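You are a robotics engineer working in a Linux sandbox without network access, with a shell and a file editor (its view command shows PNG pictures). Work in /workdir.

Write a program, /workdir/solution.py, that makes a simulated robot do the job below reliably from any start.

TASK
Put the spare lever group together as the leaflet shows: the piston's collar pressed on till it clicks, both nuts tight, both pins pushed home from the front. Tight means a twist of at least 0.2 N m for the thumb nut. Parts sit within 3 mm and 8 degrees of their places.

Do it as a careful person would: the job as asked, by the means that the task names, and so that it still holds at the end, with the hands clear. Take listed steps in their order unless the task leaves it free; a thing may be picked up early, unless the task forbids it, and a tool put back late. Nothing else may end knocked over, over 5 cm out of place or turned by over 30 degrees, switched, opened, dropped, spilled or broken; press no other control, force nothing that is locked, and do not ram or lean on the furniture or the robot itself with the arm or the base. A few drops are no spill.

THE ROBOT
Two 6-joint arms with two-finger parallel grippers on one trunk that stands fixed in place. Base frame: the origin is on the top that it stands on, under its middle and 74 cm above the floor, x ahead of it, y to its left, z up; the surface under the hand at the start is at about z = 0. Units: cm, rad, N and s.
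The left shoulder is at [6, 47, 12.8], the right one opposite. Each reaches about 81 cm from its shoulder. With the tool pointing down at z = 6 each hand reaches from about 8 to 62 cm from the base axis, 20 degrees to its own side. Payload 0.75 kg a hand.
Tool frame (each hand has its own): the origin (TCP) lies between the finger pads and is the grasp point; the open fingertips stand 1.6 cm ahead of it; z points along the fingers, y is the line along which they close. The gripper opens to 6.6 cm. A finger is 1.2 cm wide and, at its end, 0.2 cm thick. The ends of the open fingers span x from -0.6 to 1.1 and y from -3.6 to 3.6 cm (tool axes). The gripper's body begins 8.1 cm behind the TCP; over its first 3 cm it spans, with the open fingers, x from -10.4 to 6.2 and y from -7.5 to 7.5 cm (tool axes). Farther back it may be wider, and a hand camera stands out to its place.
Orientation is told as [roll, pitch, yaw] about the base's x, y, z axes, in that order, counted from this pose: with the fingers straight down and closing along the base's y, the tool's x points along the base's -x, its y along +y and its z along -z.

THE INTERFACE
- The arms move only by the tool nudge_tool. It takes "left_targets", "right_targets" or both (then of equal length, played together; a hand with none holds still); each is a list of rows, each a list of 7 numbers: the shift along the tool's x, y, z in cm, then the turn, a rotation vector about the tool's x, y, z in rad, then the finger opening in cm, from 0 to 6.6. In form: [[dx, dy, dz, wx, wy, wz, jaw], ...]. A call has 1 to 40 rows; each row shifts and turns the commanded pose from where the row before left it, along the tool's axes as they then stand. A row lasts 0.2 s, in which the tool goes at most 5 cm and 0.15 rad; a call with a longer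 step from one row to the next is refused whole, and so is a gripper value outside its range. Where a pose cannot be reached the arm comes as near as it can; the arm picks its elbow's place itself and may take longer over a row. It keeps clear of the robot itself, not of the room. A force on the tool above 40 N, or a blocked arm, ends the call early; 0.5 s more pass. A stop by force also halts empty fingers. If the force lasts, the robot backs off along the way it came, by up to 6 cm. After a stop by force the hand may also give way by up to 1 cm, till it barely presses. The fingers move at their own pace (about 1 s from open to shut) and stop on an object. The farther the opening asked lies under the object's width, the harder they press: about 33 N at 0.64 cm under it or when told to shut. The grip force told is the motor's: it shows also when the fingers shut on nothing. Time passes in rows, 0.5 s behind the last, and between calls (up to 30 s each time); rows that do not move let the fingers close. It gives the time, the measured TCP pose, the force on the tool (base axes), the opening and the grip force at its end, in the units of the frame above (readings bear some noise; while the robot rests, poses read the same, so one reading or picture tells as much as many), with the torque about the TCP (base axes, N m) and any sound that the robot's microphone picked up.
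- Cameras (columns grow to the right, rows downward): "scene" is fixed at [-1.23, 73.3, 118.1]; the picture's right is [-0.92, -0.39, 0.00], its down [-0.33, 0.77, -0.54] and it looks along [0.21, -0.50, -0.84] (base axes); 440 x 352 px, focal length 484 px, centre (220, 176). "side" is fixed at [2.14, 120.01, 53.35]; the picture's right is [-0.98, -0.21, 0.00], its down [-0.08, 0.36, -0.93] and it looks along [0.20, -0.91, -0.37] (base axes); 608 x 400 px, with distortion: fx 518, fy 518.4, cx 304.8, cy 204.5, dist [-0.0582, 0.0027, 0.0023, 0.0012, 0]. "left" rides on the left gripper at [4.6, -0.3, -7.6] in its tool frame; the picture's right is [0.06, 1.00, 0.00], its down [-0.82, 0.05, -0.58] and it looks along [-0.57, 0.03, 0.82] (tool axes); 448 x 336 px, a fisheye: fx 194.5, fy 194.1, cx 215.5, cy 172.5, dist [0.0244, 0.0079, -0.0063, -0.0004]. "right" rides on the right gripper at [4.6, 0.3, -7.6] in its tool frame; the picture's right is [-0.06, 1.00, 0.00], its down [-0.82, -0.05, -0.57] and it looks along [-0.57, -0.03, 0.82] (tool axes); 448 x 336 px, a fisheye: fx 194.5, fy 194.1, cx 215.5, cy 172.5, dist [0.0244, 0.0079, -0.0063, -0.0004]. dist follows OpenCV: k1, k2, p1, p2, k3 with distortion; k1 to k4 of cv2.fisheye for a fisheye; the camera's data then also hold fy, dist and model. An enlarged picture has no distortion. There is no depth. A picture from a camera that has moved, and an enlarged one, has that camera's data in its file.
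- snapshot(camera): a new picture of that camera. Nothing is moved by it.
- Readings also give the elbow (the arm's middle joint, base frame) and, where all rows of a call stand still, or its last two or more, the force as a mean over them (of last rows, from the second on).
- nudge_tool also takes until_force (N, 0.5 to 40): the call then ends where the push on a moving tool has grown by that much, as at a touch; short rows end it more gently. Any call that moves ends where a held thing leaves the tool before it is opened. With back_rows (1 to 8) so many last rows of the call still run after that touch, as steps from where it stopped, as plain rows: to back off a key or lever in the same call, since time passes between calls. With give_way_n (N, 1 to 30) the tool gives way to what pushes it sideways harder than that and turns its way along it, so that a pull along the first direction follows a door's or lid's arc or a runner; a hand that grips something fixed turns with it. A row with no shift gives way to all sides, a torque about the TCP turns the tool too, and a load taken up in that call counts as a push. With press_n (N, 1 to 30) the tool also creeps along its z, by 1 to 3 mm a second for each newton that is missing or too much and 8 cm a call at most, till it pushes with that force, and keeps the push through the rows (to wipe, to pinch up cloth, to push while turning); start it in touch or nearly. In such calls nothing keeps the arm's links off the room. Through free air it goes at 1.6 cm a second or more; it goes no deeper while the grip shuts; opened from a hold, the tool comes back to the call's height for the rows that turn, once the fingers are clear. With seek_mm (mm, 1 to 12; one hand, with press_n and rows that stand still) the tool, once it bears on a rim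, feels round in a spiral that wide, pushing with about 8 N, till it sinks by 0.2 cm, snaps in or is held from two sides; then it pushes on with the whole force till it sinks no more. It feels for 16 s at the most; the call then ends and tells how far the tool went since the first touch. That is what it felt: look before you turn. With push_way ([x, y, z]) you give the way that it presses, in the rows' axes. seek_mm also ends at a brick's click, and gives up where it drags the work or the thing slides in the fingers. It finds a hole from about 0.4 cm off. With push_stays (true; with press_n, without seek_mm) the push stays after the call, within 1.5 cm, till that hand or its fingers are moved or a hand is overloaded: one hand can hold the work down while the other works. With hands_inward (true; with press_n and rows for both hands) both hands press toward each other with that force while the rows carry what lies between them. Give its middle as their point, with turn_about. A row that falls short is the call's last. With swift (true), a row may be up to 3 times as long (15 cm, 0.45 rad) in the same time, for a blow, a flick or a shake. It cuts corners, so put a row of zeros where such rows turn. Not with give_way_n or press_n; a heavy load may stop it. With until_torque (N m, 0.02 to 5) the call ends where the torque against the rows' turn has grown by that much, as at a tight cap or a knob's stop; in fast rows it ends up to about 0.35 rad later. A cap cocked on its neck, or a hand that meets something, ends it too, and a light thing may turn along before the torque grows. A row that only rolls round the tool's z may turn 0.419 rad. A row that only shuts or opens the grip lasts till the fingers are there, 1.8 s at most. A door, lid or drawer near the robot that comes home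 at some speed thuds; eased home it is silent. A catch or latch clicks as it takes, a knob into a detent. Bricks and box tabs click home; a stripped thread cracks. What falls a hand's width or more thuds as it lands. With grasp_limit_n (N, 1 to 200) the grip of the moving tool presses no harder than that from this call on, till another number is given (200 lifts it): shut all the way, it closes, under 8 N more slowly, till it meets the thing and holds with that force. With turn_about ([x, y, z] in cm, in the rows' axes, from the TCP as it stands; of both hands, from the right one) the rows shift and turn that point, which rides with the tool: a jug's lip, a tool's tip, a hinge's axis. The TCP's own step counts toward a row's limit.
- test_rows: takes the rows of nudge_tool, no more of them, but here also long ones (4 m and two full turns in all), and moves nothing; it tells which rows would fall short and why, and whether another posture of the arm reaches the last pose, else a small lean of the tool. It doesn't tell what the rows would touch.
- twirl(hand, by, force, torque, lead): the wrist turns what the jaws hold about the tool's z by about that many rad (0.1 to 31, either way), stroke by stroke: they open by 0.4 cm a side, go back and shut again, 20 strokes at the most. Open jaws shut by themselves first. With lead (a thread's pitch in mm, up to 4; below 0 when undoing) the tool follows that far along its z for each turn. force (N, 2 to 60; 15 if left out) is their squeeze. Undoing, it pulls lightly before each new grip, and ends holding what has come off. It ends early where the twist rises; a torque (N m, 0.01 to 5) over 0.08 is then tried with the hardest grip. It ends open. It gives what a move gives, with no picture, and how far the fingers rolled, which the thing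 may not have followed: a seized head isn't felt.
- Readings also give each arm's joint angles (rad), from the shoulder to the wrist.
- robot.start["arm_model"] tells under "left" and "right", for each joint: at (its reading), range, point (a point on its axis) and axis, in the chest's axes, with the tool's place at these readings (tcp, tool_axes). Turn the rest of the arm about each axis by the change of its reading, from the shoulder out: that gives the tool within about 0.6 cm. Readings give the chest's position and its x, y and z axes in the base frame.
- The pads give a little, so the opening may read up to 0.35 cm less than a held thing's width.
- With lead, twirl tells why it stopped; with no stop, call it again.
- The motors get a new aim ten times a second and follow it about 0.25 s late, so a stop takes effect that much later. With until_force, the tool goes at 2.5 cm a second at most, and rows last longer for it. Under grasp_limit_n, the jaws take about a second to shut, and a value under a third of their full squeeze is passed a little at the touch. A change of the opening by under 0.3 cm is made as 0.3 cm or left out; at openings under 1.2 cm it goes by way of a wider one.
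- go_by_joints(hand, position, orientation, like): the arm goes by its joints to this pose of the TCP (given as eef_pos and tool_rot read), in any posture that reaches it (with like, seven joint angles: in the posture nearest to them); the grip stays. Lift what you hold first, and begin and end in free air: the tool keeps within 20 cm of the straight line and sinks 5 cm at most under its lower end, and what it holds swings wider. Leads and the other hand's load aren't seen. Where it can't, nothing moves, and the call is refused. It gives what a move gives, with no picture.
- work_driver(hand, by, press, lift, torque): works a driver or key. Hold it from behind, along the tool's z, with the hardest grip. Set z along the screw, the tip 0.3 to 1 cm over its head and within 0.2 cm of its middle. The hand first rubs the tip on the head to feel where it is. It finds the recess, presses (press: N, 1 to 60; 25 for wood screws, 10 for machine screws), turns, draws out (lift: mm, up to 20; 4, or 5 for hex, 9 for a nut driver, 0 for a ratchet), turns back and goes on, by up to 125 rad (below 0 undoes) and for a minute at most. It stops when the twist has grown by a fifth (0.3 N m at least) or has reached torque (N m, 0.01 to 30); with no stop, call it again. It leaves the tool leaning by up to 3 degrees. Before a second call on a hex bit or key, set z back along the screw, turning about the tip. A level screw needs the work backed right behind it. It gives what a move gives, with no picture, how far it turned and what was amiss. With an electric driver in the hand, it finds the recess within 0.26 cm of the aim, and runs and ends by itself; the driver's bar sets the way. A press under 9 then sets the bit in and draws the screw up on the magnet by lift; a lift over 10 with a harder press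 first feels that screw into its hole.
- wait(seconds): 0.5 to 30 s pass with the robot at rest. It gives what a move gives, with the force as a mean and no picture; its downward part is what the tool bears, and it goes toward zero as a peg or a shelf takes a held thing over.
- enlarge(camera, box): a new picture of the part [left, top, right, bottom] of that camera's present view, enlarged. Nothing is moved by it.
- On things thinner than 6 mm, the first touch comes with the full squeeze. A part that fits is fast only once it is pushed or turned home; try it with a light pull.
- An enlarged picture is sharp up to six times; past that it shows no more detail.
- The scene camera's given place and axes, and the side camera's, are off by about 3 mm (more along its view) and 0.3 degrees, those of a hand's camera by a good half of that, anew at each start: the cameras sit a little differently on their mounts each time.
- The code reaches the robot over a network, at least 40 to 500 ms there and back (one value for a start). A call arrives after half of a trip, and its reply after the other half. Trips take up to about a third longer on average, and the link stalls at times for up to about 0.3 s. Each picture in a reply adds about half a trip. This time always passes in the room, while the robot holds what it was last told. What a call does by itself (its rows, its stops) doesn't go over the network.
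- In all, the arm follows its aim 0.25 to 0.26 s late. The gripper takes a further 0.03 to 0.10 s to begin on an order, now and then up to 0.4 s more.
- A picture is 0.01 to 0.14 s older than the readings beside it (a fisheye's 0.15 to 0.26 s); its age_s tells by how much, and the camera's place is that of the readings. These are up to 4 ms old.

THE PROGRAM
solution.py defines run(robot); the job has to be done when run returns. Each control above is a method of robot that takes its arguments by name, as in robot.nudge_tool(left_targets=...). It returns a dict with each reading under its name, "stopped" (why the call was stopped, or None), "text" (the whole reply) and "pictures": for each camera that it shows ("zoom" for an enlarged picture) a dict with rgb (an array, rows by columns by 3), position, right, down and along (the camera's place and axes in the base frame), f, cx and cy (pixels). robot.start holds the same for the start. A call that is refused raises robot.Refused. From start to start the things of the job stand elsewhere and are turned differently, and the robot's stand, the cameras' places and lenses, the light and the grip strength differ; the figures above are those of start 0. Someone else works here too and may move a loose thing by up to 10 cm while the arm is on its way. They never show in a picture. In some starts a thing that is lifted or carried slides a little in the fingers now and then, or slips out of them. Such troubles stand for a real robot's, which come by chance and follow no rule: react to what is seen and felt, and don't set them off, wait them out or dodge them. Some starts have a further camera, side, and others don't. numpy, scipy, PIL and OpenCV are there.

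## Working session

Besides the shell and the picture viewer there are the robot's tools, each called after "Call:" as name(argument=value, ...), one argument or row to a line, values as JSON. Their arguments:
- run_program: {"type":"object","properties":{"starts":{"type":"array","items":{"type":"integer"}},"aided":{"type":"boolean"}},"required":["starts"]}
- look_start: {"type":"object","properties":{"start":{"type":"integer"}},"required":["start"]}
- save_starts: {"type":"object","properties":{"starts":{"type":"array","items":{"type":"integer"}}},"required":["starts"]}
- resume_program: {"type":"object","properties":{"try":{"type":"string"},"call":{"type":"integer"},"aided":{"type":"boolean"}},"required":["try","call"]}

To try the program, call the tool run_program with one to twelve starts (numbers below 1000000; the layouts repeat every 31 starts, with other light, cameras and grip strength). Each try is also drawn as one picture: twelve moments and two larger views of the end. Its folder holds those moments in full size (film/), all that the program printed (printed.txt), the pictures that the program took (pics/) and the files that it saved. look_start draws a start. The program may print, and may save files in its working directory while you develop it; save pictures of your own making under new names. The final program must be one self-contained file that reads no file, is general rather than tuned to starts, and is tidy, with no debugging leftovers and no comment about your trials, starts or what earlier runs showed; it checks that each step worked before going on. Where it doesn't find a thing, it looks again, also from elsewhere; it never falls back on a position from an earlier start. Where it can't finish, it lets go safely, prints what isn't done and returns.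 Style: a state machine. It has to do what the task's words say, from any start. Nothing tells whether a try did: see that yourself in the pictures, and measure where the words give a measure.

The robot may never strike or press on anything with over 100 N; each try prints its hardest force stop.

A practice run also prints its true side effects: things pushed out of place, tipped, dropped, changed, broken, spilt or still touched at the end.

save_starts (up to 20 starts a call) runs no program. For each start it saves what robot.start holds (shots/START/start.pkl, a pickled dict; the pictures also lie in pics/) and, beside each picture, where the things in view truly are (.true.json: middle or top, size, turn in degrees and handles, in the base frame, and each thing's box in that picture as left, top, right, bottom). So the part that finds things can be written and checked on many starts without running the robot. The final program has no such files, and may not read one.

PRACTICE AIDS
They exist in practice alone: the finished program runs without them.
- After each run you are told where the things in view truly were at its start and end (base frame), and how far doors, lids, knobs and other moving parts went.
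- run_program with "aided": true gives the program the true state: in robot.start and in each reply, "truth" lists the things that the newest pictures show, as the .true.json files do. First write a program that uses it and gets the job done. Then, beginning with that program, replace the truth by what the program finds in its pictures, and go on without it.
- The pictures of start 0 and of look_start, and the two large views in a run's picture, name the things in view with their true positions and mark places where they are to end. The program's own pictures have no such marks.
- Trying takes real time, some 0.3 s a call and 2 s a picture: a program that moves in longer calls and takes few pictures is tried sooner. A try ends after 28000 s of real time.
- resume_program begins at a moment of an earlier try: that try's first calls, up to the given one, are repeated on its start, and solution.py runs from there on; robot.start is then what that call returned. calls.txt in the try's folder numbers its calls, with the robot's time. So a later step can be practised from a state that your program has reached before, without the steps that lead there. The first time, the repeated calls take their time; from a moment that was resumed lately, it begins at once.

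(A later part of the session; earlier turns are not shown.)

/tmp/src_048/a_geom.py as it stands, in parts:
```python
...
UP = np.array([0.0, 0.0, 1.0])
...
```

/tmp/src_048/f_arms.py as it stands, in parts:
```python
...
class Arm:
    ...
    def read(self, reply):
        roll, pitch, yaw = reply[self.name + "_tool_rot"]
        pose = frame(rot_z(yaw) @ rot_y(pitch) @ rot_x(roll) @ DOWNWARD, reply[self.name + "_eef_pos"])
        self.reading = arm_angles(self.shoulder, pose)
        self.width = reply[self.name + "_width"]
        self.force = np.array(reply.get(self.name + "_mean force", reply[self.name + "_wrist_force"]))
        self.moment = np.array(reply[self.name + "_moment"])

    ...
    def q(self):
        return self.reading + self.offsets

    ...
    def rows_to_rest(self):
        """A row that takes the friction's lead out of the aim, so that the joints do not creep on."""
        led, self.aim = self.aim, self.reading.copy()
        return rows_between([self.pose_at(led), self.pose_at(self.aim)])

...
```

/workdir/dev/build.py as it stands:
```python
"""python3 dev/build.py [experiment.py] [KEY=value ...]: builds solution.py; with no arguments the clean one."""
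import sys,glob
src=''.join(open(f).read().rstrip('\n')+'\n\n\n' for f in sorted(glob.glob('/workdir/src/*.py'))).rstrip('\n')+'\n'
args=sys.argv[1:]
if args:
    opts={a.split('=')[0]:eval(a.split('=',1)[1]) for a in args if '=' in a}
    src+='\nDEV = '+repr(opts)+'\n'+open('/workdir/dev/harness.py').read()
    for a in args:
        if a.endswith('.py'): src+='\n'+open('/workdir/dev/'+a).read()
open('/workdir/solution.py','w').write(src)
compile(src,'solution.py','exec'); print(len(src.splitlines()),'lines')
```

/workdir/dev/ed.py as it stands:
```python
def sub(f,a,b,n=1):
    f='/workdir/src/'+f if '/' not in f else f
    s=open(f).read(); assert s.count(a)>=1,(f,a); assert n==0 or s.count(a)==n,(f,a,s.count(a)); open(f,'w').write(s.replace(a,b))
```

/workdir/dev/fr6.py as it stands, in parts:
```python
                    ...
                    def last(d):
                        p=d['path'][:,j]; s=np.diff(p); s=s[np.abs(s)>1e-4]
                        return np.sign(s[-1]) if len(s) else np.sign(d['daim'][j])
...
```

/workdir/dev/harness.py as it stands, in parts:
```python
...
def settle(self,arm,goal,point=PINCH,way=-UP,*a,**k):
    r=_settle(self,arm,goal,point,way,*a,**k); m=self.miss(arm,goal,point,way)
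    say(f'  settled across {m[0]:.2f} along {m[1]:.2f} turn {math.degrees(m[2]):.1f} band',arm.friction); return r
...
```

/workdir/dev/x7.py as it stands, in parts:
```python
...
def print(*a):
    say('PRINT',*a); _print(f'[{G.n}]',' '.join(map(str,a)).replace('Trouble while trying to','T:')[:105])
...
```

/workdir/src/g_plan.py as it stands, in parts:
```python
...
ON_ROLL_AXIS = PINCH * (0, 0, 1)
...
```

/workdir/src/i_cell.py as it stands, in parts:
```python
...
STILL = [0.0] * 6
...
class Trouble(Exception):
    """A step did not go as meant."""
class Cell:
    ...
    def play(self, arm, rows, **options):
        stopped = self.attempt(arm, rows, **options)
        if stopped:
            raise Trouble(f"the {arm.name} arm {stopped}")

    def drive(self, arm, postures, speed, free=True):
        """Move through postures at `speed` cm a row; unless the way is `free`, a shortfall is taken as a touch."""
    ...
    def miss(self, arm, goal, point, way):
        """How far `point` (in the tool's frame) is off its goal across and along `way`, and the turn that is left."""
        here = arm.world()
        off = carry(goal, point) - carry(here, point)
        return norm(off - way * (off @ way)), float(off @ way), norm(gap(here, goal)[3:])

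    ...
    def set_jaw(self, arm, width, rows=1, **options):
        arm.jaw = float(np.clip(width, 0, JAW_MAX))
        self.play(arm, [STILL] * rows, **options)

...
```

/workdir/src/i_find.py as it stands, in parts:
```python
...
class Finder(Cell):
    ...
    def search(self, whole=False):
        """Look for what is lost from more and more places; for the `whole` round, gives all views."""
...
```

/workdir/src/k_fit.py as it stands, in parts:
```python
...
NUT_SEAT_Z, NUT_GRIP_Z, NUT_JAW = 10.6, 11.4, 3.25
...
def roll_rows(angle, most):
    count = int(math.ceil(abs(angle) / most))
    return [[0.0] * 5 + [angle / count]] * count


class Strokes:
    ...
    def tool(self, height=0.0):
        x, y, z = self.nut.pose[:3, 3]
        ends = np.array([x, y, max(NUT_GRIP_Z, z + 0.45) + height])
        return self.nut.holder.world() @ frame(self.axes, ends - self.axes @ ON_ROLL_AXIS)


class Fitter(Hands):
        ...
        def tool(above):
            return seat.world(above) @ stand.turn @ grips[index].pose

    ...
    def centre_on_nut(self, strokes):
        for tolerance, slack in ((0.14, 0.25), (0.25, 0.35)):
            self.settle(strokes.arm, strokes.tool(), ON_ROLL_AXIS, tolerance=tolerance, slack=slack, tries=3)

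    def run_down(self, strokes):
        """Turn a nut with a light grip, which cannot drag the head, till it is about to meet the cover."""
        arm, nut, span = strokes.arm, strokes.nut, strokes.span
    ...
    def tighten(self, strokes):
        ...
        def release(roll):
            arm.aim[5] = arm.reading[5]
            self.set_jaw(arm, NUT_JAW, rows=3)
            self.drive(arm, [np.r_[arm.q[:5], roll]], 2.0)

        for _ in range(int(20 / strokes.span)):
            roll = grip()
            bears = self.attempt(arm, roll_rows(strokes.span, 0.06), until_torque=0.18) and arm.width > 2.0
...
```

```bash
cd /workdir; awk '$1>=575 && $1<=640' runs/056_start115/log.txt | cut -c1-170 | head -120; cat src/f_arms.py
```

```text
 575  989.1   . nudge l 2  pos [26.48  6.98 13.23] F [ 0.9 -1.3 -2.4] M [-0.26 -0.06 -0.01] w 3.24 0.1  
 575  989.1     settled across 0.13 along 0.13 turn 0.7 band [1.47 1.03 0.9  1.38 1.19 1.07]
 575  989.1     settled across 0.13 along 0.13 turn 0.7 band [1.47 1.03 0.9  1.38 1.19 1.07]
 576  993.9   . nudge l 16 {'grasp_limit_n': np.float64(6.0)} pos [26.55  7.02 13.26] F [ 2.2 -5.3  1.6] M [-0.08  0.02  0.  ] w 3.2 0.1  
 577  995.1   . nudge l 2  pos [26.5   6.95 13.15] F [ 2.  -2.1  3.4] M [ 0.24  0.07 -0.03] w 3.2 0.1  
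 577  995.1     settled across 0.09 along 0.06 turn 0.4 band [1.48 1.03 0.9  1.5  1.2  1.08]
 577  995.1     settled across 0.09 along 0.06 turn 0.4 band [1.48 1.03 0.9  1.5  1.2  1.08]
 578  999.9   . nudge l 16 {'grasp_limit_n': np.float64(6.0)} pos [26.52  6.97 13.16] F [-0.4  1.7 -1.5] M [-0.23 -0.07 -0.02] w 3.28 0.0  
 579  999.9     see group head OK score 0.69 n 306 chi 0.8 off [-0.03  0.   -0.02] [ 0.1  0.1 -0.2] sd 0.11 err [ 0.08 -0.59  0.02] tilt 0.0/0 yaw -77.4/-77.0 cpu 0.2
 579  999.9     see thumb nut OK score 0.62 n 130 chi 0.9 off [ 0.03 -0.04  0.08] [ 0.4 -0.   0.1] sd 0.13 err [ 0.1  -0.51 -0.08] tilt 2.0/0 yaw 72.5/91.0 cpu 0.0
 579  999.9     settled across 0.11 along 0.14 turn 0.3 band [1.48 1.03 0.9  1.5  1.2  1.08]
 579  999.9     settled across 0.11 along 0.14 turn 0.3 band [1.48 1.03 0.9  1.5  1.2  1.08]
 580 1005.4   . nudge l 16 {'grasp_limit_n': np.float64(6.0)} pos [26.53  6.93 13.15] F [ 1.  -1.6 -0.7] M [-0.02  0.06 -0.02] w 3.28 0.0  
 580 1005.4     settled across 0.07 along 0.14 turn 0.2 band [1.48 1.03 0.9  1.5  1.2  1.08]
 580 1005.4     settled across 0.07 along 0.14 turn 0.2 band [1.48 1.03 0.9  1.5  1.2  1.08]
 581 1010.1   . nudge l 16 {'grasp_limit_n': np.float64(6.0)} pos [26.55  6.86 13.15] F [ 1.9 -4.2  2.5] M [0.28 0.04 0.  ] w 3.2 0.1  
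 581 1010.1     settled across 0.04 along 0.14 turn 0.5 band [1.48 1.03 0.9  1.5  1.2  1.08]
 581 1010.1     settled across 0.04 along 0.14 turn 0.5 band [1.48 1.03 0.9  1.5  1.2  1.08]
 582 1014.7   . nudge l 16 {'grasp_limit_n': np.float64(6.0)} pos [26.55  6.94 13.18] F [ 0.  -0.8  0. ] M [ 0.16  0.18 -0.01] w 3.28 0.0  
 583 1014.7     see group head OK score 0.69 n 302 chi 0.6 off [-0.01 -0.03 -0.01] [ 0.1 -0.1  0. ] sd 0.11 err [ 0.06 -0.59  0.02] tilt 0.0/0 yaw -77.5/-77.0 cpu 0.2
 583 1014.7     see thumb nut OK score 0.61 n 132 chi 0.8 off [ 0.02 -0.06  0.1 ] [ 0.2 -0.1  0.1] sd 0.13 err [ 0.09 -0.5  -0.1 ] tilt 2.0/0 yaw 72.3/150.0 cpu 0.0
 583 1014.7     settled across 0.09 along 0.21 turn 0.6 band [1.48 1.03 0.9  1.5  1.2  1.08]
 583 1014.7     settled across 0.09 along 0.21 turn 0.6 band [1.48 1.03 0.9  1.5  1.2  1.08]
 584 1020.1   . nudge l 16 {'grasp_limit_n': np.float64(6.0)} pos [26.57  6.9  13.22] F [-0.6  1.6 -1.6] M [-0.17 -0.14  0.  ] w 3.28 0.1  
 585 1021.3   . nudge l 2  pos [26.47  6.84 12.96] F [-3.1  5.5 -0.5] M [-0.07 -0.1  -0.02] w 3.28 0.0  
 585 1021.3     settled across 0.05 along -0.00 turn 0.5 band [1.46 1.03 0.9  1.42 1.2  1.02]
 585 1021.3     settled across 0.05 along -0.00 turn 0.5 band [1.46 1.03 0.9  1.42 1.2  1.02]
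 586 1026.1   . nudge l 16 {'grasp_limit_n': np.float64(6.0)} pos [26.46  6.88 12.95] F [-0.4 -1.6 -0.5] M [ 0.    0.   -0.04] w 3.28 0.0  
 586 1026.1     settled across 0.06 along -0.01 turn 0.7 band [1.46 1.03 0.9  1.42 1.2  1.02]
 586 1026.1     settled across 0.06 along -0.01 turn 0.7 band [1.46 1.03 0.9  1.42 1.2  1.02]
 587 1030.8   . nudge l 16 {'grasp_limit_n': np.float64(6.0)} pos [26.47  6.88 12.99] F [-0.3  1.  -1.7] M [ 0.01  0.08 -0.02] w 3.24 0.0  
 588 1030.8     see group head OK score 0.70 n 306 chi 0.5 off [-0.01 -0.   -0.01] [0.1 0.  0. ] sd 0.11 err [ 0.07 -0.57  0.02] tilt 0.0/0 yaw -77.5/-77.0 cpu 0.2
 588 1030.8     see thumb nut OK score 0.62 n 133 chi 0.6 off [ 0.01 -0.05  0.08] [ 0.2 -0.1 -0.1] sd 0.13 err [ 0.09 -0.48  0.01] tilt 2.0/0 yaw 72.3/-148.0 cpu 0.0
 588 1030.8     settled across 0.06 along 0.02 turn 1.0 band [1.46 1.03 0.9  1.42 1.2  1.02]
 588 1030.8     settled across 0.06 along 0.02 turn 1.0 band [1.46 1.03 0.9  1.42 1.2  1.02]
 589 1036.1   . nudge l 16 {'grasp_limit_n': np.float64(6.0)} pos [26.47  6.86 13.03] F [-1.4  1.3 -1.3] M [-0.07 -0.03 -0.02] w 3.28 0.0  
 590 1037.3   . nudge l 2  pos [26.5   6.86 13.05] F [-2.   3.4 -2.9] M [-0.2  -0.03 -0.01] w 3.28 0.0  
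 590 1037.3     settled across 0.03 along 0.09 turn 0.8 band [1.47 1.03 0.9  1.5  1.2  1.03]
 590 1037.3     settled across 0.03 along 0.09 turn 0.8 band [1.47 1.03 0.9  1.5  1.2  1.03]
 591 1042.0   . nudge l 16 {'grasp_limit_n': np.float64(6.0)} pos [26.51  6.9  13.08] F [ 0.8 -0.7 -0.4] M [ 0.04  0.07 -0.03] w 3.2 0.0  
 592 1042.0     see group head OK score 0.71 n 303 chi 0.1 off [-0.01 -0.    0.01] [ 0. -0.  0.] sd 0.11 err [ 0.08 -0.56  0.02] tilt 0.0/0 yaw -77.5/-77.0 cpu 0.2
 592 1042.0     see thumb nut OK score 0.61 n 131 chi 0.6 off [ 0.01 -0.05  0.08] [ 0.  -0.4 -0.3] sd 0.13 err [ 0.1  -0.47 -0.08] tilt 2.0/0 yaw 72.3/10.0 cpu 0.0
 592 1042.0  withdraw(left,_)
 593 1044.9   . nudge l 7  pos [26.55  6.88 17.57] F [-0.1  0.3 -5.3] M [-0.22 -0.16 -0.01] w 3.2 0.0  
 593 1044.9  CHECKPOINT 12 593
 593 1044.9  STATE fasten | tighten a thumb nut | real 797 cpu 74
 593 1044.9  grasp_nut(thumb nut)
 594 1046.4   . nudge l 2  pos [26.56  6.85 17.65] F [ 0.8 -0.5 -4.3] M [-0.21 -0.16 -0.03] w 3.2 0.0  
 594 1046.4   approach(left,_)
 594 1046.4    park(right)
 594 1046.4    travel(left,_,_)
 594 1046.4     check_table(left)
 596 1048.0     . nudge l 2  pos [26.69  6.73 16.36] F [ 1.4 -1.9  4.3] M [0.22 0.2  0.01] w 3.2 0.2  
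 597 1048.0     see group head OK score 0.65 n 368 chi 1.3 off [-0.03  0.01 -0.02] [-0.1 -0.2  0. ] sd 0.11 err [ 0.06 -0.57  0.02] tilt 0.0/0 yaw -77.6/-77.0 cpu 0.2
 597 1048.0     see thumb nut OK score 0.63 n 121 chi 0.3 off [ 0.   -0.01  0.01] [-0.1 -0.3 -0.5] sd 0.13 err [ 0.09 -0.47 -0.1 ] tilt 2.0/0 yaw 72.4/10.0 cpu 0.1
 598 1050.3   . nudge l 4  pos [26.48  6.85 14.66] F [ 0.6 -1.7  4.8] M [0.18 0.17 0.03] w 3.2 0.0  
 598 1050.3     settled across 0.06 along -0.12 turn 0.3 band [1.48 1.02 0.97 1.51 1.06 1.  ]
 598 1050.3   ease(left,_,0.90,_)
 599 1051.9    . nudge l 4  pos [26.4   6.96 13.74] F [ 1.  -2.4  3.7] M [0.19 0.15 0.03] w 3.2 0.2  
 600 1053.5    . nudge l 4  pos [26.54  7.01 12.97] F [-1.2 -0.4  2. ] M [0.04 0.1  0.01] w 3.2 0.0  
 600 1053.5    -> -0.02
 600 1053.5  tighten(_)
 601 1054.7   . nudge l 2  pos [26.48  6.99 12.87] F [  5.9 -11.3  -0.3] M [0.17 0.02 0.01] w 3.2 0.0  
 601 1054.7     settled across 0.13 along -0.11 turn 0.3 band [1.49 1.05 0.95 1.5  1.05 1.1 ]
 601 1054.7     settled across 0.13 along -0.11 turn 0.3 band [1.49 1.05 0.95 1.5  1.05 1.1 ]
 602 1056.0   . nudge l 2 {'grasp_limit_n': 200} pos [26.56  6.99 12.89] F [ 2.8 -7.5  0.3] M [ 0.17 -0.13  0.03] w 2.5 28.0  
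 603 1062.8   . nudge l 30 {'until_torque': 0.18} pos [26.59  6.81 12.87] F [ 0.1 -1.9 -3.5] M [-0.02 -0.16  0.  ] w 2.5 28.7  
 604 1064.4   . nudge l 3  pos [26.51  7.   12.9 ] F [-1.4  2.8 -2.8] M [-0.23 -0.14 -0.04] w 3.28 0.0  
 605 1069.8   . nudge l 23  pos [26.53  7.02 12.93] F [ 0.3 -0.7 -1.1] M [-0.02 -0.06 -0.02] w 3.28 0.0  
 606 1069.8     see group head OK score 0.69 n 301 chi 0.4 off [-0.   -0.02  0.  ] [ 0.1  0.1 -0.1] sd 0.12 err [ 0.06 -0.56  0.02] tilt 0.0/0 yaw -77.6/-77.0 cpu 0.2
 606 1069.8     see thumb nut OK score 0.58 n 132 chi 0.2 off [ 0.02 -0.01  0.02] [0.1 0.  0.3] sd 0.13 err [ 0.09 -0.47 -0.02] tilt 2.0/0 yaw 72.4/-91.0 cpu 0.1
 607 1071.7   . nudge l 2  pos [26.55  7.04 13.01] F [-2.9  7.2 -4.2] M [-0.26 -0.02 -0.03] w 3.28 0.1  
 608 1072.8   . nudge l 2  pos [26.55  7.02 13.05] F [ 0.4 -2.1 -1.6] M [ 0.06 -0.05  0.01] w 3.28 0.1  
 609 1074.0   . nudge l 2  pos [26.53  7.02 13.07] F [-1.   2.5 -3.2] M [-0.17 -0.17 -0.02] w 3.28 0.0  
 609 1074.0     settled across 0.15 along 0.10 turn 0.5 band [1.49 1.05 0.95 1.5  1.05 1.05]
 609 1074.0     settled across 0.15 along 0.10 turn 0.5 band [1.49 1.05 0.95 1.5  1.05 1.05]
 610 1075.4   . nudge l 2 {'grasp_limit_n': 200} pos [26.56  7.01 13.08] F [-0.4  0.9  0.1] M [-0.06 -0.19 -0.04] w 2.5 28.3  
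 611 1082.2   . nudge l 30 {'until_torque': 0.18} pos [26.59  6.81 13.06] F [-1.1  0.8 -2.8] M [-0.14 -0.08  0.03] w 2.5 28.3  
 612 1083.8   . nudge l 3  pos [26.56  6.96 13.09] F [-3.4  4.6 -3.4] M [-0.23 -0.15 -0.01] w 3.28 0.1  
 613 1089.1   . nudge l 23  pos [26.6   6.95 13.15] F [ 2.4 -4.5 -0.3] M [ 0.18  0.02 -0.06] w 3.28 0.0  
 614 1089.1     see group head OK score 0.71 n 304 chi 0.2 off [-0.01 -0.01  0.01] [ 0. -0. -0.] sd 0.12 err [ 0.16 -0.55  0.02] tilt 0.0/0 yaw -77.6/-77.0 cpu 0.2
 614 1089.1     see thumb nut OK score 0.60 n 129 chi 0.1 off [ 0.01 -0.02  0.03] [ 0.1 -0.1  0. ] sd 0.13 err [ 0.08 -0.46 -0.05] tilt 2.0/0 yaw 72.3/167.0 cpu 0.0
 614 1089.1     settled across 0.10 along 0.20 turn 0.9 band [1.49 1.05 0.95 1.5  1.05 1.11]
 614 1089.1     settled across 0.10 along 0.20 turn 0.9 band [1.49 1.05 0.95 1.5  1.05 1.11]
 615 1091.2   . nudge l 2 {'grasp_limit_n': 200} pos [26.54  6.92 13.15] F [ 2.5 -6.2  0.1] M [ 0.23 -0.06  0.  ] w 2.46 28.0  
 616 1097.9   . nudge l 30 {'until_torque': 0.18} pos [26.54  6.88 13.15] F [ 1.1 -2.2 -0.2] M [ 0.3  -0.08  0.04] w 2.46 27.9  
 617 1099.5   . nudge l 3  pos [26.53  6.92 13.18] F [-1.8  3.9 -2.7] M [-0.29 -0.07  0.04] w 3.24 0.2  
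 618 1104.9   . nudge l 23  pos [26.56  6.96 13.38] F [-3.9  6.  -3.4] M [-0.2  -0.12 -0.01] w 3.24 0.1  
 619 1104.9     see group head OK score 0.71 n 309 chi 0.1 off [0.   0.01 0.02] [ 0.  -0.   0.1] sd 0.12 err [ 0.15 -0.53  0.02] tilt 0.0/0 yaw -77.7/-77.0 cpu 0.2
 619 1104.9     see thumb nut OK score 0.62 n 125 chi 0.2 off [-0.   -0.02  0.03] [ 0.  -0.3 -0.2] sd 0.13 err [ 0.09 -0.43 -0.09] tilt 2.0/0 yaw 72.3/66.0 cpu 0.0
 620 1106.7   . nudge l 2  pos [26.57  6.93 13.42] F [ 0.1  1.  -2.5] M [-0.15 -0.13  0.02] w 3.24 0.0  
 621 1107.9   . nudge l 2  pos [26.56  6.91 13.46] F [-0.1  0.6 -1.3] M [-0.16 -0.12 -0.03] w 3.24 0.1  
 622 1109.1   . nudge l 2  pos [26.56  6.9  13.48] F [-0.6  1.9 -3.1] M [-0.14 -0.13 -0.01] w 3.24 0.1  
 622 1109.1     settled across 0.03 along 0.54 turn 1.2 band [1.49 1.05 0.95 1.5  1.05 1.13]
 623 1110.3   . nudge l 2  pos [26.55  6.96 13.51] F [-0.3  1.6 -2.5] M [-0.25 -0.03  0.01] w 3.24 0.0  
 624 1111.5   . nudge l 2  pos [26.56  6.95 13.53] F [-0.9  0.6 -3. ] M [-0.15 -0.13  0.  ] w 3.24 0.0  
 625 1112.6   . nudge l 2  pos [26.57  6.95 13.56] F [-0.2  0.9 -2.8] M [-0.16 -0.16 -0.02] w 3.24 0.1  
 625 1112.6     settled across 0.04 along 0.63 turn 1.5 band [1.5  1.05 0.95 1.51 1.05 1.22]
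 626 1114.0   . nudge l 2 {'grasp_limit_n': 200} pos [26.56  7.   13.59] F [-0.6  0.5  0. ] M [-0.02 -0.2   0.  ] w 2.46 28.2  
 627 1121.5   . nudge l 30 {'until_torque': 0.18} pos [26.68  7.02 13.79] F [-1.1  1.4 -0.6] M [-0.17 -0.11 -0.02] w 0.0 19.4 ['stopped in row 30 (left hand): the held th
 628 1123.3   . nudge l 3  pos [26.68  7.02 13.8 ] F [-1.5  1.8 -1.6] M [-0.19 -0.13  0.  ] w 3.2 0.0  
 629 1128.7   . nudge l 23  pos [26.67  7.05 13.78] F [ 0.6  0.  -0.8] M [0.11 0.12 0.  ] w 3.2 0.0  
 630 1128.7     see group head OK score 0.64 n 302 chi 0.2 off [ 0.02 -0.03 -0.03] [ 0. -0.  0.] sd 0.12 err [ 0.12 -0.54  0.02] tilt 0.0/0 yaw -77.7/-77.0 cpu 0.2
 630 1128.7     see thumb nut OK score 0.64 n 119 chi 0.0 off [-0.   -0.01  0.03] [-0. -0. -0.] sd 0.13 err [ 0.06 -0.45 -0.02] tilt 2.0/0 yaw 72.3/-24.0 cpu 0.0
 631 1130.5   . nudge l 2  pos [26.59  7.   13.83] F [ 0.9 -2.2  1.5] M [ 0.18  0.02 -0.01] w 3.2 0.1  
 632 1131.7   . nudge l 2  pos [26.47  6.93 13.81] F [-1.   1.3 -1.6] M [-0.09 -0.14  0.01] w 3.2 0.0  
 633 1132.9   . nudge l 2  pos [26.65  7.05 13.81] F [ 0.4 -0.1  0. ] M [-0.06  0.01 -0.05] w 3.2 0.0  
 633 1132.9     settled across 0.20 along 0.87 turn 1.7 band [1.49 1.05 0.95 1.23 1.05 1.2 ]
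 634 1134.0   . nudge l 2  pos [26.53  6.97 13.81] F [ 0.3 -2.4  0.7] M [ 0.04 -0.07  0.01] w 3.2 0.1  
 635 1135.2   . nudge l 2  pos [26.52  6.97 13.81] F [0.  0.3 0.2] M [-0.03 -0.06  0.  ] w 3.2 0.1  
 636 1136.4   . nudge l 2  pos [26.51  7.   13.82] F [-1.3  3.1 -2.4] M [-0.24 -0.15 -0.04] w 3.2 0.1  
 636 1136.4     settled across 0.09 along 0.89 turn 2.0 band [1.48 1.05 0.95 1.25 1.05 1.15]
 637 1138.0   . nudge l 2 {'grasp_limit_n': 200} pos [26.51  7.   13.84] F [-0.7  0.8 -0.8] M [-0.16 -0.11 -0.02] w 0.0 22.3  
 638 1144.7   . nudge l 30 {'until_torque': 0.18} pos [26.49  7.   13.86] F [-3.8  5.8 -2.8] M [-0.25 -0.07  0.04] w 0.0 22.1  
 639 1146.5   . nudge l 3  pos [26.54  6.94 13.84] F [ 1.1 -2.4  2.9] M [0.17 0.15 0.02] w 3.2 0.1  
 640 1151.9   . nudge l 23  pos [26.52  6.88 13.81] F [-1.  -0.3 -0.7] M [-0.08 -0.13 -0.03] w 3.2 0.0  
# ---------------------------------------------------------------- the arms

UPPER_ARM, ELBOW_SET, FOREARM, HAND = 30.585, 0.1961, 30.0, 19.97
JOINT_LOW = np.array([-2.9, -1.6, ELBOW_SET + 0.44, -2.9, 0.3, -2.9])
JOINT_HIGH = np.array([2.9, 1.14, 2.9, 2.9, 2.12, 2.9])
JOINT_SLACK = np.array([0.1, 0.06, 0.16, 0.1, 0.06, 0.1])  # what is left beyond the limits that plans keep to
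ELBOW_OUTWARD, WRIST_FROM_WAIST = 11.0, 10.0
SHOULDER_LIFTS = 144.0  # kg cm


def arm_frames(shoulder, q):
    """The tool's pose for these joint angles, with a point on each joint's axis and that axis."""
    waist = rot_z(q[0])
    forearm = waist @ rot_y(q[1] + q[2])
    elbow = shoulder + waist @ rot_y(q[1] + ELBOW_SET)[:, 2] * UPPER_ARM
    wrist = elbow + forearm[:, 2] * FOREARM
    rolled = forearm @ rot_z(q[3])
    R = rolled @ rot_y(q[4]) @ rot_z(q[5])
    return (frame(R, wrist + R[:, 2] * HAND), [shoulder, shoulder, elbow, wrist, wrist, wrist],
            [UP, waist[:, 1], waist[:, 1], forearm[:, 2], rolled[:, 1], R[:, 2]])


def arm_angles(shoulder, pose):
    """The joint angles for a pose, with the elbow up and the wrist bent forward; out of reach, the arm is straight."""
    x, y, z = pose[:3, 3] - pose[:3, 2] * HAND - shoulder
    c = (x * x + y * y + z * z - UPPER_ARM ** 2 - FOREARM ** 2) / (2 * UPPER_ARM * FOREARM)
    bend = math.acos(min(1.0, max(-1.0, c)))
    waist = math.atan2(y, x)
    rise = math.atan2(math.hypot(x, y), z) - math.atan2(FOREARM * math.sin(bend), UPPER_ARM + FOREARM * math.cos(bend))
    N = (rot_z(waist) @ rot_y(rise + bend)).T @ pose[:3, :3]
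    return np.array([waist, rise - ELBOW_SET, bend + ELBOW_SET, math.atan2(N[1, 2], N[0, 2]),
                     math.acos(min(1.0, max(-1.0, N[2, 2]))), math.atan2(N[2, 1], -N[2, 0])])


def wrist_reach(q):
    return UPPER_ARM * math.sin(q[1] + ELBOW_SET) + FOREARM * math.sin(q[1] + q[2])


def usual_band(q):
    """How far friction lets each joint trail its aim; at the shoulder that grows with the weight that it bears."""
    return np.radians([0.14, 0.21 + 0.0194 * wrist_reach(q), 0.43, 0.13, 0.22, 0.16])


class Arm:
    """An arm whose joints stand off their readings by `offsets`, and trail their `aim` by `friction` usual bands."""

    USUAL_SAG = np.radians([0.2, 0.4, 0.4, 0.2, 0.3, 0.2])

    def __init__(self, name, start, belief):
        self.name, self.belief = name, belief
        self.shoulder = np.round(start["chest position"], 1) + start["arm_model"][name]["point"][1]
        self.offsets, self.slot = np.zeros(6), belief.enrol(self)
        belief.restart(self, np.diag([0.02, 0.015, 0.02, 0.045, 0.035, 0.035]) ** 2)
        self.jaw, self.held, self.grip_width, self.lane, self.payload = JAW_MAX, None, 0.0, UP, 0.0
        self.read(start)
        self.friction, self.drag_cov = np.ones(6), np.zeros((12, 12))
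        self.drag_cov[6:, 6:] = np.diag([0.2, 0.08, 0.2, 0.2, 0.2, 0.2]) ** 2 + 0.1 ** 2
        self.forget_aim()
        self.camera = Camera(belief, name, start["pictures"][name], self)
        self.fingers = Node(belief, np.eye(4), spread(0.03, 0.03, 0.004, 0.004), self)

    def read(self, reply):
        roll, pitch, yaw = reply[self.name + "_tool_rot"]
        pose = frame(rot_z(yaw) @ rot_y(pitch) @ rot_x(roll) @ DOWNWARD, reply[self.name + "_eef_pos"])
        self.reading = arm_angles(self.shoulder, pose)
        self.width = reply[self.name + "_width"]
        self.force = np.array(reply.get(self.name + "_mean force", reply[self.name + "_wrist_force"]))
        self.moment = np.array(reply[self.name + "_moment"])

    @property
    def q(self):
        return self.reading + self.offsets

    def band(self, q):
        return self.friction * usual_band(q)

    def pose_at(self, q):
        return arm_frames(self.shoulder, q)[0]

    def world(self):
        return self.pose_at(self.q)

    def slopes(self, point):
        slopes = np.zeros((6, len(self.belief.cov)))
        _, points, axes = arm_frames(self.shoulder, self.q)
        slopes[:, self.slot] = np.vstack([np.cross(axes, point - np.array(points)).T, np.transpose(axes)])
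        return slopes

    def correct(self, step):
        self.offsets = self.offsets + step

    def burden(self, q):
        """What the shoulder bears of the arm's own weight and of the payload that plans reckon with, in kg cm."""
        outward = math.cos(q[1] + q[2]) * math.cos(q[3]) * math.sin(q[4]) + math.sin(q[1] + q[2]) * math.cos(q[4])
        return (2.2 + self.payload) * wrist_reach(q) + (0.4 + self.payload) * outward * (HAND + PINCH[2])

    def excess(self, q):
        """The share of the slack that a posture uses up: at a joint, near the waist, with the elbow out, or in strength."""
        reading = q - self.offsets
        outward = UPPER_ARM * math.sin(q[1]) * math.sin(q[0]) * np.sign(self.shoulder[1])
        return max((np.maximum(JOINT_LOW - reading, reading - JOINT_HIGH) / JOINT_SLACK).max(),
                   (WRIST_FROM_WAIST - wrist_reach(q)) / 3, outward - ELBOW_OUTWARD, (self.burden(q) - SHOULDER_LIFTS) / 5)

    def reach(self, pose, slack=0.0):
        """The joint angles for a true pose, or None if they would use more than this share of the slack."""
        q = arm_angles(self.shoulder, pose)
        return q if self.excess(q) <= slack else None

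    def outline_at(self, q, width):
        """Points on the fingers, on the rest of the hand and along the arm's middle line, in the base frame."""
        pose, points, _ = arm_frames(self.shoulder, q)
        links = np.vstack([np.linspace(points[1], points[2], 7)[4:], np.linspace(points[2], points[3], 9)])
        return carry(pose, finger_points(width)), carry(pose, PALM_SKIN), links

    def solids(self):
        pose, points, _ = arm_frames(self.shoulder, self.q)
        solids = posed(pose, PALM + [block(-2.9, 2.5, -6.1, 6.1, -7.7, 1.6)])
        for a, b in ((points[1], points[2]), (points[2], points[3])):
            solids.append(column(5.0, -4.0, norm(b - a) + 3.0, at=frame(turn_onto(UP, unit(b - a)), a)))
        return solids

    def jacobian(self, point):
        return self.slopes(point)[:, self.slot]

    def forget_aim(self):
        """After a move that the robot ended itself, the aim is only known to lie within the band."""
        self.aim, self.way = self.reading.copy(), np.zeros(6)
        self.drag_cov[:6] = self.drag_cov[:, :6] = 0
        self.drag_cov[:6, :6] = np.diag(self.band(self.q) ** 2)

    def lose_aim(self):
        """After a move that fell short, the aim may be anywhere near."""
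        self.forget_aim()
        self.doubt_aim([3.0] * 6)

    def doubt_aim(self, degrees):
        self.drag_cov[:6, :6] += np.diag(np.radians(degrees) ** 2)

    def rows_through(self, postures, speed):
        """Rows along straight lines in joint space, with the aim of each joint that moves led by its friction."""
        here = self.reading
        aims = [self.pose_at(self.aim)]
        for q in postures:
            change = q - self.offsets - here
            self.way = np.sign(change) * (np.abs(change) > 3e-4)
            lead = self.way * self.band(q)
            for count in itertools.count(max(1, int(np.abs(change).max() / 0.14))):
                t = np.arange(1, count + 1) / count
                t = t if count < 4 or len(postures) > 4 else t - 0.1 * np.sin(2 * math.pi * t)
                leg = [self.pose_at(here + change * s + lead) for s in t]
                steps = [gap(a, b) for a, b in zip([self.pose_at(here + lead)] + leg, leg)]
                if all(norm(s[:3]) < speed and norm(s[3:]) < 0.135 for s in steps):
                    break
            aims, here = aims + leg, here + change
            self.aim = here + lead
        return rows_between(aims)

    def rows_to_rest(self):
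        """A row that takes the friction's lead out of the aim, so that the joints do not creep on."""
        led, self.aim = self.aim, self.reading.copy()
        return rows_between([self.pose_at(led), self.pose_at(self.aim)])

    def scatter(self):
        """The covariance by which the joints' aim differs from call to call."""
        back = np.linalg.inv(self.jacobian(self.world()[:3, 3]))
        return back @ spread(0.06, 0.06, 0.002, 0.002) @ back.T

    def book(self, far, free):
        """Learn from where the joints came to rest: each one that was driven trails its aim by its band."""
        scatter = self.scatter()
        self.drag_cov[:6, :6] += scatter * (0.08 if free else 0.4) + far * np.diag(self.USUAL_SAG ** 2)
        self.drag_cov[6:, 6:] += far * np.diag([0.12, 0.05, 0.12, 0.12, 0.12, 0.12]) ** 2
        driven = self.way != 0
        if driven.any():
            H = np.c_[np.eye(6), -np.diag(self.way * usual_band(self.q))][driven]
            gain = self.drag_cov @ H.T @ np.linalg.inv(H @ self.drag_cov @ H.T + scatter[driven][:, driven])
            step = gain @ (self.reading - self.aim + self.way * self.band(self.q))[driven]
            self.drag_cov -= gain @ H @ self.drag_cov
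            self.aim = self.aim + step[:6]
            self.friction = np.clip(self.friction + step[6:] * free, 0.4, 1.9)

    def step_toward(self, goal, point, way, along):
        """The posture that brings `point` surest onto its goal; friction holds the joints that are not driven.

        `along` is the error along `way` that is as bad as half a millimetre across it.
        """
        here = self.world()
        spot = carry(here, point)
        weights = np.zeros((6, 6))
        weights[:3, :3] = (EYE - np.outer(way, way)) / 0.05 + np.outer(way, way) / along
        weights[3:, 3:] = EYE / 0.009
        slopes = weights @ self.jacobian(spot)
        wanted = weights @ np.r_[carry(goal, point) - spot, gap(here, goal)[3:]]
        scatter, usual = self.scatter(), usual_band(self.q)
        shaken = np.clip(1 - 0.6 * self.band(self.q) / np.sqrt(np.diag(scatter)), 0, 1)
        options = []
        for used in itertools.product((False, True), repeat=6):
            used, change = np.array(used), np.zeros(6)
            change[used] = np.linalg.lstsq(slopes[:, used], wanted, rcond=None)[0]
            H = slopes @ (np.c_[np.eye(6), -np.diag(np.sign(change) * usual)] * used[:, None])
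            S = slopes * np.where(used, 1, shaken)
            doubt = np.trace(H @ self.drag_cov @ H.T + S @ scatter @ S.T)
            options.append((norm(slopes @ change - wanted) ** 2 + doubt, change))
        return self.q + min(options, key=lambda o: o[0])[1]


def rows_between(poses):
    """The rows that take the tool from the first pose through the others."""
    steps = []
    for a, b in zip(poses, poses[1:]):
        count = int(max(norm(gap(a, b)[:3]) / 4.8, norm(gap(a, b)[3:]) / 0.148)) + 1
        steps += [inv(blend(a, b, i / count)) @ blend(a, b, (i + 1) / count) for i in range(count)]
    return [[*map(float, s[:3, 3]), *map(float, rotvec(s[:3, :3]))] for s in steps]
```

```bash
cd /workdir; python3 - <<'E'
import glob,re,collections
rows=[]
for f in sorted(glob.glob('runs/05[2-6]_start*/log.txt')):
    state='';bad=collections.Counter();n=collections.Counter();strokes=0
    for l in open(f,errors='ignore'):
        m=re.search(r'STATE (\w+) \| ([^|]*)\|',l)
        if m: state=m.group(2).strip()
        m=re.search(r'settled across ([\d.]+) along (-?[\d.]+)',l)
        if m and 'thumb nut' in state and 'start' not in state:
            a,b=float(m.group(1)),float(m.group(2)); n[state[:3]]+=1
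            if a>0.3 or abs(b)>0.42: bad[state[:3]]+=1
        if 'until_torque' in l: strokes+=1
    rows.append((f.split('/')[1],strokes,dict(n),dict(bad)))
print([r[1] for r in rows])
for r in rows:
    if r[3]: print(r)
E
```

```text
[0, 0, 0, 0, 0, 0, 0, 0, 0, 0, 18, 10, 0, 11, 17, 13, 0, 12, 12, 11, 11, 12, 12, 14, 6, 8, 25, 10, 10, 14, 11, 10, 14, 9, 11, 12, 14, 19, 13, 11, 12, 11, 15, 10]
('054_start62', 18, {'run': 68, 'tig': 44}, {'tig': 10})
('054_start65', 10, {'run': 74, 'tig': 26}, {'tig': 3})
('054_start74', 17, {'run': 64, 'tig': 40}, {'tig': 14})
('054_start88', 12, {'run': 70, 'tig': 30}, {'tig': 3})
('055_start100', 11, {'run': 72, 'tig': 30}, {'tig': 7})
('055_start102', 12, {'run': 74, 'tig': 30}, {'tig': 10})
('055_start103', 12, {'run': 72, 'tig': 32}, {'tig': 2})
('055_start107', 8, {'run': 74, 'tig': 22}, {'tig': 3})
('055_start118', 25, {'run': 94, 'tig': 58}, {'tig': 3})
('055_start82', 10, {'run': 70, 'tig': 26}, {'tig': 2})
('055_start94', 10, {'run': 76, 'tig': 26}, {'tig': 3})
('055_start95', 14, {'run': 70, 'tig': 36}, {'tig': 7})
('055_start98', 11, {'run': 74, 'tig': 30}, {'tig': 3})
('056_start108', 14, {'run': 72, 'tig': 36}, {'tig': 1})
('056_start111', 11, {'run': 74, 'tig': 30}, {'tig': 4})
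('056_start112', 12, {'run': 72, 'tig': 30}, {'tig': 3})
('056_start114', 14, {'run': 72, 'tig': 36}, {'tig': 8})
('056_start115', 19, {'run': 70, 'tig': 45}, {'tig': 17})
('056_start116', 13, {'run': 68, 'tig': 32}, {'tig': 8})
('056_start124', 15, {'run': 66, 'tig': 36}, {'tig': 9})
```

```bash
cd /workdir; python3 - <<'E'
import glob,re,collections
for f in sorted(glob.glob('runs/05[4-6]_start*/log.txt')):
    state='';out=[];last=None
    for l in open(f,errors='ignore'):
        m=re.search(r'STATE (\w+) \| ([^|]*)\|',l)
        if m:
            state=m.group(2).strip()
            if 'tighten' in state: out.append('|')
        if 'tighten' not in state: continue
        m=re.search(r'settled across ([\d.]+) along (-?[\d.]+)',l)
        if m: last=(float(m.group(1)),float(m.group(2)))
        if "grasp_limit_n" in l and last: out.append('%d/%d'%(round(last[0]*10),round(last[1]*10)))
        if 'until_torque' in l and 'stopped' in l: out.append('S')
    if any(re.match(r'([4-9]|\d\d)/',o) or re.search(r'/-?([5-9]|\d\d)$',o) for o in out): print(f.split('/')[1],' '.join(out))
E
```

```text
054_start62 | 0/1 0/2 2/8 2/2 2/3 0/-1 2/4 S 0/5 1/6 1/6 2/3 S 0/3 | 1/-1 1/-2 2/-3 1/-2 2/0 3/0 1/5 2/-2 S 1/-2
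054_start74 | 1/0 1/-1 0/0 1/1 0/3 1/6 0/7 2/9 2/10 1/-1 S 1/-2 | 0/0 1/-5 1/-8 1/-2 1/-1 2/2 2/4 S 1/4
054_start88 | 0/0 0/0 0/-1 1/-2 2/-2 S 1/-2 | 1/0 2/4 0/8 S 1/1 1/1 2/-1 3/-1 S 1/-1
055_start100 | 1/0 1/0 2/1 3/2 3/3 S 1/3 | 0/0 1/1 1/5 1/9 2/5 S 0/5 2/3 S 1/1
055_start102 | 0/0 1/-2 1/-2 0/-1 2/3 2/4 S 1/5 | 1/0 1/2 2/-1 0/0 2/7 1/4 S 1/5
055_start103 | 0/0 1/0 1/0 2/-1 2/-3 3/-3 S 1/-3 | 1/0 1/-1 2/2 1/6 2/2 S 1/-2 1/-2 S 1/-2
055_start107 | 0/1 1/0 1/1 1/1 S 1/1 | 1/-2 1/-2 2/-5 1/0 S 0/-1
055_start118 | 0/-1 1/-2 1/0 1/-2 0/1 1/6 S 0/1 1/3 1/-2 1/3 1/0 1/1 0/-1 0/2 0/2 0/2 S 1/-2 S 0/-2 | 0/-2 1/2 1/1 1/0 1/2 1/-2 2/2 S 1/2 0/2 S 0/0
055_start82 | 1/0 1/0 2/1 2/2 1/4 S 1/5 | 1/-1 1/0 1/1 0/2 0/3 S 1/3
055_start94 | 0/-1 1/0 0/0 0/1 1/1 S 0/1 | 1/1 1/1 1/2 1/3 2/4 S 1/5
055_start95 | 0/0 1/0 0/1 2/3 1/6 1/10 0/3 S 1/4 | 0/0 0/0 1/-1 1/-2 1/-3 2/-2 S 0/-2 0/-3 S 1/-5
055_start98 | 0/0 1/0 1/0 2/1 2/2 S 0/2 | 2/0 1/4 1/10 3/5 1/-1 S 1/-1 1/-2 S 1/-1
056_start108 | 0/0 0/0 0/0 1/-1 0/-2 1/-2 0/-3 S 0/-4 | 1/0 1/0 1/1 0/0 2/0 1/1 S 1/2 2/3 S 1/6
056_start111 | 0/1 1/3 0/6 2/-1 1/1 1/3 S 1/2 | 1/0 2/-1 0/1 1/2 S 1/2 0/1 S 0/1
056_start112 | 0/1 1/1 1/1 1/2 1/2 S 1/2 | 1/0 1/1 2/2 1/5 2/7 1/1 1/1 S 1/0
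056_start114 | 1/1 0/2 0/2 0/3 1/5 1/6 2/8 4/10 0/-1 S 0/-1 | 0/1 1/1 1/2 1/3 S 0/3 1/3 S 1/2
056_start115 | 1/-1 2/1 1/2 0/6 S 1/9 0/9 1/9 1/8 3/9 3/8 3/10 | 3/10 | 1/-1 1/-1 S 0/-1 | 1/-1 1/-1 2/5 1/0 2/1 0/2 S 0/2
056_start116 | 1/0 1/-2 1/-2 1/-3 1/-6 1/-8 3/-9 S 1/-1 | 0/0 1/-2 0/-5 1/-2 1/-1 1/-3 S 0/-3
056_start124 | 0/-2 1/-2 3/3 3/7 1/2 2/4 1/-1 0/-1 S 1/-1 | 1/-1 1/-3 1/-4 2/-6 1/-8 1/-9 1/-2 S 2/-2
```

```bash
cd /workdir; python3 - <<'E'
exec(open('dev/ed.py').read())
sub('k_fit.py', """            self.settle(strokes.arm, strokes.tool(), ON_ROLL_AXIS, tolerance=tolerance, slack=slack, tries=3)
""", """            self.settle(strokes.arm, strokes.tool(), ON_ROLL_AXIS, tolerance=tolerance, slack=slack, tries=3)
        if abs(self.miss(strokes.arm, strokes.tool(), ON_ROLL_AXIS, -UP)[1]) > 0.5:
            raise Trouble("the fingers are not level with the thumb nut")
""")
sub('k_fit.py', """            arm.aim[5] = arm.reading[5]
            self.set_jaw(arm, NUT_JAW, rows=3)
            self.drive(arm, [np.r_[arm.q[:5], roll]], 2.0)
""", """            self.set_jaw(arm, NUT_JAW, rows=3)
            arm.aim[5] = arm.reading[5]
            self.play(arm, arm.rows_to_rest() + roll_rows(roll - arm.q[5], 0.3) + [STILL])
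            arm.aim[5] = arm.reading[5]
""")
E
grep -n "def roll_rows" -A3 src/k_fit.py; grep -a -n "CHECKPOINT 12\|CHECKPOINT 16\|CHECKPOINT 17" runs/056_start115/log.txt runs/056_start116/log.txt runs/056_start114/log.txt runs/056_start124/log.txt runs/056_start111/log.txt; awk '$1>=836 && $1<=850' runs/056_start116/log.txt | cut -c1-170
```

```text
10:def roll_rows(angle, most):
11-    count = int(math.ceil(abs(angle) / most))
12-    return [[0.0] * 5 + [angle / count]] * count
13-
runs/056_start115/log.txt:1232: 593 1044.9  CHECKPOINT 12 593
runs/056_start115/log.txt:1634: 841 1575.2  CHECKPOINT 16 841
runs/056_start115/log.txt:1722: 885 1644.2  CHECKPOINT 17 885
runs/056_start116/log.txt:1280: 566 1090.6  CHECKPOINT 12 566
runs/056_start116/log.txt:1584: 752 1493.3  CHECKPOINT 16 752
runs/056_start116/log.txt:1671: 795 1560.1  CHECKPOINT 17 795
runs/056_start114/log.txt:1264: 593  989.8  CHECKPOINT 12 593
runs/056_start114/log.txt:1597: 804 1405.5  CHECKPOINT 16 804
runs/056_start114/log.txt:1688: 851 1471.2  CHECKPOINT 17 851
runs/056_start124/log.txt:1168: 546  956.8  CHECKPOINT 12 546
runs/056_start124/log.txt:1509: 762 1416.6  CHECKPOINT 16 762
runs/056_start124/log.txt:1596: 805 1486.6  CHECKPOINT 17 805
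runs/056_start111/log.txt:1281: 583  924.6  CHECKPOINT 12 583
runs/056_start111/log.txt:1661: 801 1282.2  CHECKPOINT 16 801
runs/056_start111/log.txt:1889: 916 1426.4  CHECKPOINT 17 916
 836 1622.7     . nudge r 3  pos [ 25.38 -39.24   4.39] F [ 3.1  0.2 -2.4] M [ 0.21 -0.02  0.15] w 1.33 5.2  
 836 1622.7     -> -0.02
 837 1622.7      see parts board OK score 0.81 n 337 chi 4.0 off [0.12 0.6  0.08] [-0.6 -0.1  1.3] sd 0.50 err [ 0.36  0.21 -0.02] tilt 0.1/0 yaw -105.2/-106.0 cpu 0.6
 837 1622.7      see pin OK score 0.60 n 59 chi 2.8 off [ 0.01 -0.04  0.26] [-2.4  0.1  0.2] sd 0.16 err [ 0.47  0.18 -0.09] tilt 91.9/88 yaw -45.9/-105.0 cpu 0.0
 837 1622.7    ease(right,_,0.55)
 838 1625.2     . nudge r 3  pos [ 25.71 -39.29   4.35] F [-1.4  1.7 -0.8] M [-0.2   0.   -0.19] w 1.33 5.4  
 839 1626.6     . nudge r 3  pos [ 26.37 -39.5    4.28] F [-2.5  1.8  1.4] M [-0.24 -0.04 -0.17] w 1.3 5.1  
 839 1626.6     -> -0.00
 839 1626.6    let_go(right,_,_)
 840 1627.6     . nudge r 1  pos [ 26.4  -39.52   4.25] F [-0.1  4.5 -0.5] M [-0.07 -0.03 -0.11] w 1.3 5.3  
 841 1629.2     . nudge r 3 {'grasp_limit_n': 200} pos [ 26.46 -39.51   4.28] F [ 1.3  2.4 -0.4] M [0.08 0.05 0.01] w 2.81 0.1  
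 841 1629.2     withdraw(right,_)
 842 1632.3      . nudge r 11  pos [ 23.74 -38.82   8.66] F [ 0.3 -0.1 -5.1] M [ 0.09 -0.04  0.1 ] w 2.81 0.0  
 842 1632.3  TRACE draw_out < take < fetch
 842 1632.3  CHECKPOINT t842 842
 842 1632.3  PRINT Trouble while trying to put a pin in: the pin does not come out
 842 1632.3  STATE recover | put a pin in | real 1258 cpu 114
 842 1632.3  check_load(left,_)
 842 1632.3  retreat(left)
 842 1632.3  check_load(right,_)
 842 1632.3  retreat(right)
 843 1634.0   . nudge r 3 {'grasp_limit_n': 200} pos [ 23.75 -38.74   8.72] F [ 0.9  2.  -3.3] M [0.02 0.02 0.04] w 3.6 0.1  
 843 1634.0   withdraw(right,_)
 844 1635.9    . nudge r 6  pos [ 23.79 -38.66  12.12] F [ 1.3  0.5 -5.4] M [ 0.22 -0.08  0.15] w 3.6 0.0  
 844 1635.9  STATE fetch | put a pin in | real 1259 cpu 114
 844 1635.9  take(pin,_)
 845 1637.4   . nudge r 1  pos [ 23.75 -38.65  12.17] F [ 0.5  1.2 -5. ] M [ 0.08 -0.08  0.09] w 2.81 0.2  
 845 1637.4   approach(right,_)
 845 1637.4    park(left)
 845 1637.4    travel(right,_,_)
 845 1637.4  TRACE travel < approach < take < fetch
 845 1637.4  CHECKPOINT t845 845
 845 1637.4  PRINT Trouble while trying to put a pin in: no free way for the right arm
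 845 1637.4  STATE recover | put a pin in | real 1260 cpu 115
 845 1637.4  check_load(left,_)
 845 1637.4  retreat(left)
 845 1637.4  check_load(right,_)
 845 1637.4  retreat(right)
 845 1637.4  STATE fetch | put a pin in | real 1260 cpu 115
 845 1637.4  take(pin,_)
 846 1639.0   . nudge r 1  pos [ 23.74 -38.64  12.2 ] F [ 0.   1.6 -4.7] M [ 0.06 -0.06  0.08] w 2.81 0.0  
 846 1639.0   approach(right,_)
 846 1639.0    park(left)
 846 1639.0    travel(right,_,_)
 846 1639.0     check_table(right)
 848 1648.4     . nudge r 40  pos [ 23.35 -38.68   9.03] F [ 3.6  5.3 -0.2] M [-0.22 -0.01 -0.03] w 2.81 0.1  
 849 1649.4     . nudge r 1  pos [ 23.34 -38.7    9.02] F [2.6 5.4 0.1] M [-0.22  0.07 -0.02] w 2.81 0.1  
 849 1649.4   sight(right,parts board)
 850 1649.4      see parts board OK score 0.78 n 274 chi 4.5 off [-0.    0.17  0.54] [-0.4  1.1 -1. ] sd 0.50 err [ 0.33  0.34 -0.02] tilt 0.1/0 yaw -103.7/-105.0 cpu 0.4
 850 1649.4   sight(right,pin)
```

```bash
cd /workdir; python3 - <<'E'
exec(open('dev/ed.py').read())
sub('k_fit.py', "count = int(math.ceil(abs(angle) / most))", "count = max(1, math.ceil(abs(angle) / most))")
E
python3 dev/build.py x7.py tries=5 from_="'/workdir/runs/056_start116/ck_12.pkl'"; ls runs/056_start116/*.pkl; cat dev/x7.py | head -150
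```

```text
2927 lines
runs/056_start116/calls.pkl
runs/056_start116/ck_00.pkl
runs/056_start116/ck_01.pkl
runs/056_start116/ck_02.pkl
runs/056_start116/ck_03.pkl
runs/056_start116/ck_04.pkl
runs/056_start116/ck_05.pkl
runs/056_start116/ck_06.pkl
runs/056_start116/ck_07.pkl
runs/056_start116/ck_08.pkl
runs/056_start116/ck_09.pkl
runs/056_start116/ck_10.pkl
runs/056_start116/ck_11.pkl
runs/056_start116/ck_12.pkl
runs/056_start116/ck_13.pkl
runs/056_start116/ck_14.pkl
runs/056_start116/ck_15.pkl
runs/056_start116/ck_16.pkl
runs/056_start116/ck_17.pkl
runs/056_start116/ck_18.pkl
runs/056_start116/ck_19.pkl
runs/056_start116/ck_20.pkl
runs/056_start116/ck_t818.pkl
runs/056_start116/ck_t842.pkl
runs/056_start116/ck_t845.pkl
_print=print
def print(*a):
    say('PRINT',*a); _print(f'[{G.n}]',' '.join(map(str,a)).replace('Trouble while trying to','T:')[:105])
def state_traced(name):
    f=getattr(Job,name)
    @functools.wraps(f)
    def g(self):
        if name=='choose' and DEV.get('ck',1):
            k=sum(s.done for s in self.steps)
            if k!=getattr(G,'k',-1) and not self.cell.missing():
                G.k=k; self.state=self.choose; checkpoint(self,f'{k:02d}')
                if k>=DEV.get('stop',99): return None
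        if name!='choose': say('STATE',name,'|',self.step.text,f'| real {time.time()-G.t0:.0f} cpu {time.process_time():.0f}')
        try: r=f(self)
        except Trouble:
            say('TRACE',' < '.join(f.name for f in traceback.extract_tb(sys.exc_info()[2])[::-1] if f.name not in('g','wrapped','w')))
            G.nt=getattr(G,'nt',0)+1
            if G.nt<5: checkpoint(self,f't{G.n}')
            raise
        if name in('fetch','make_room') and r==self.fit: say('PLAN',self.move.arm.name,f'cost {self.move.cost:.2f} grip {self.move.grip.cost:.2f}','home' if self.move.place is self.step.place else 'RELAY')
        return r
    setattr(Job,name,g)
for n in ('survey','draw_closer','choose','search','fetch','make_room','fit','check','fasten','recover','give_up','finish'): state_traced(n)
TRIES_A_STEP=DEV.get('tries',TRIES_A_STEP)
def run(robot):
    tap=Tap(robot)
    try:
        if DEV.get('from_'):
            job=restore(DEV['from_'],tap); job.cell.robot=tap; G.last=robot.start; G.k=sum(s.done for s in job.steps)
            for s_ in job.steps: s_.__dict__.setdefault('relays',0)
            if 'ck_t' in DEV['from_']: job.step.troubles+=1; job.state=job.recover
        else: job=Job(tap)
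        job.run()
    except Exception:
        say(traceback.format_exc()); _print(traceback.format_exc()[-600:])
    finish()
```

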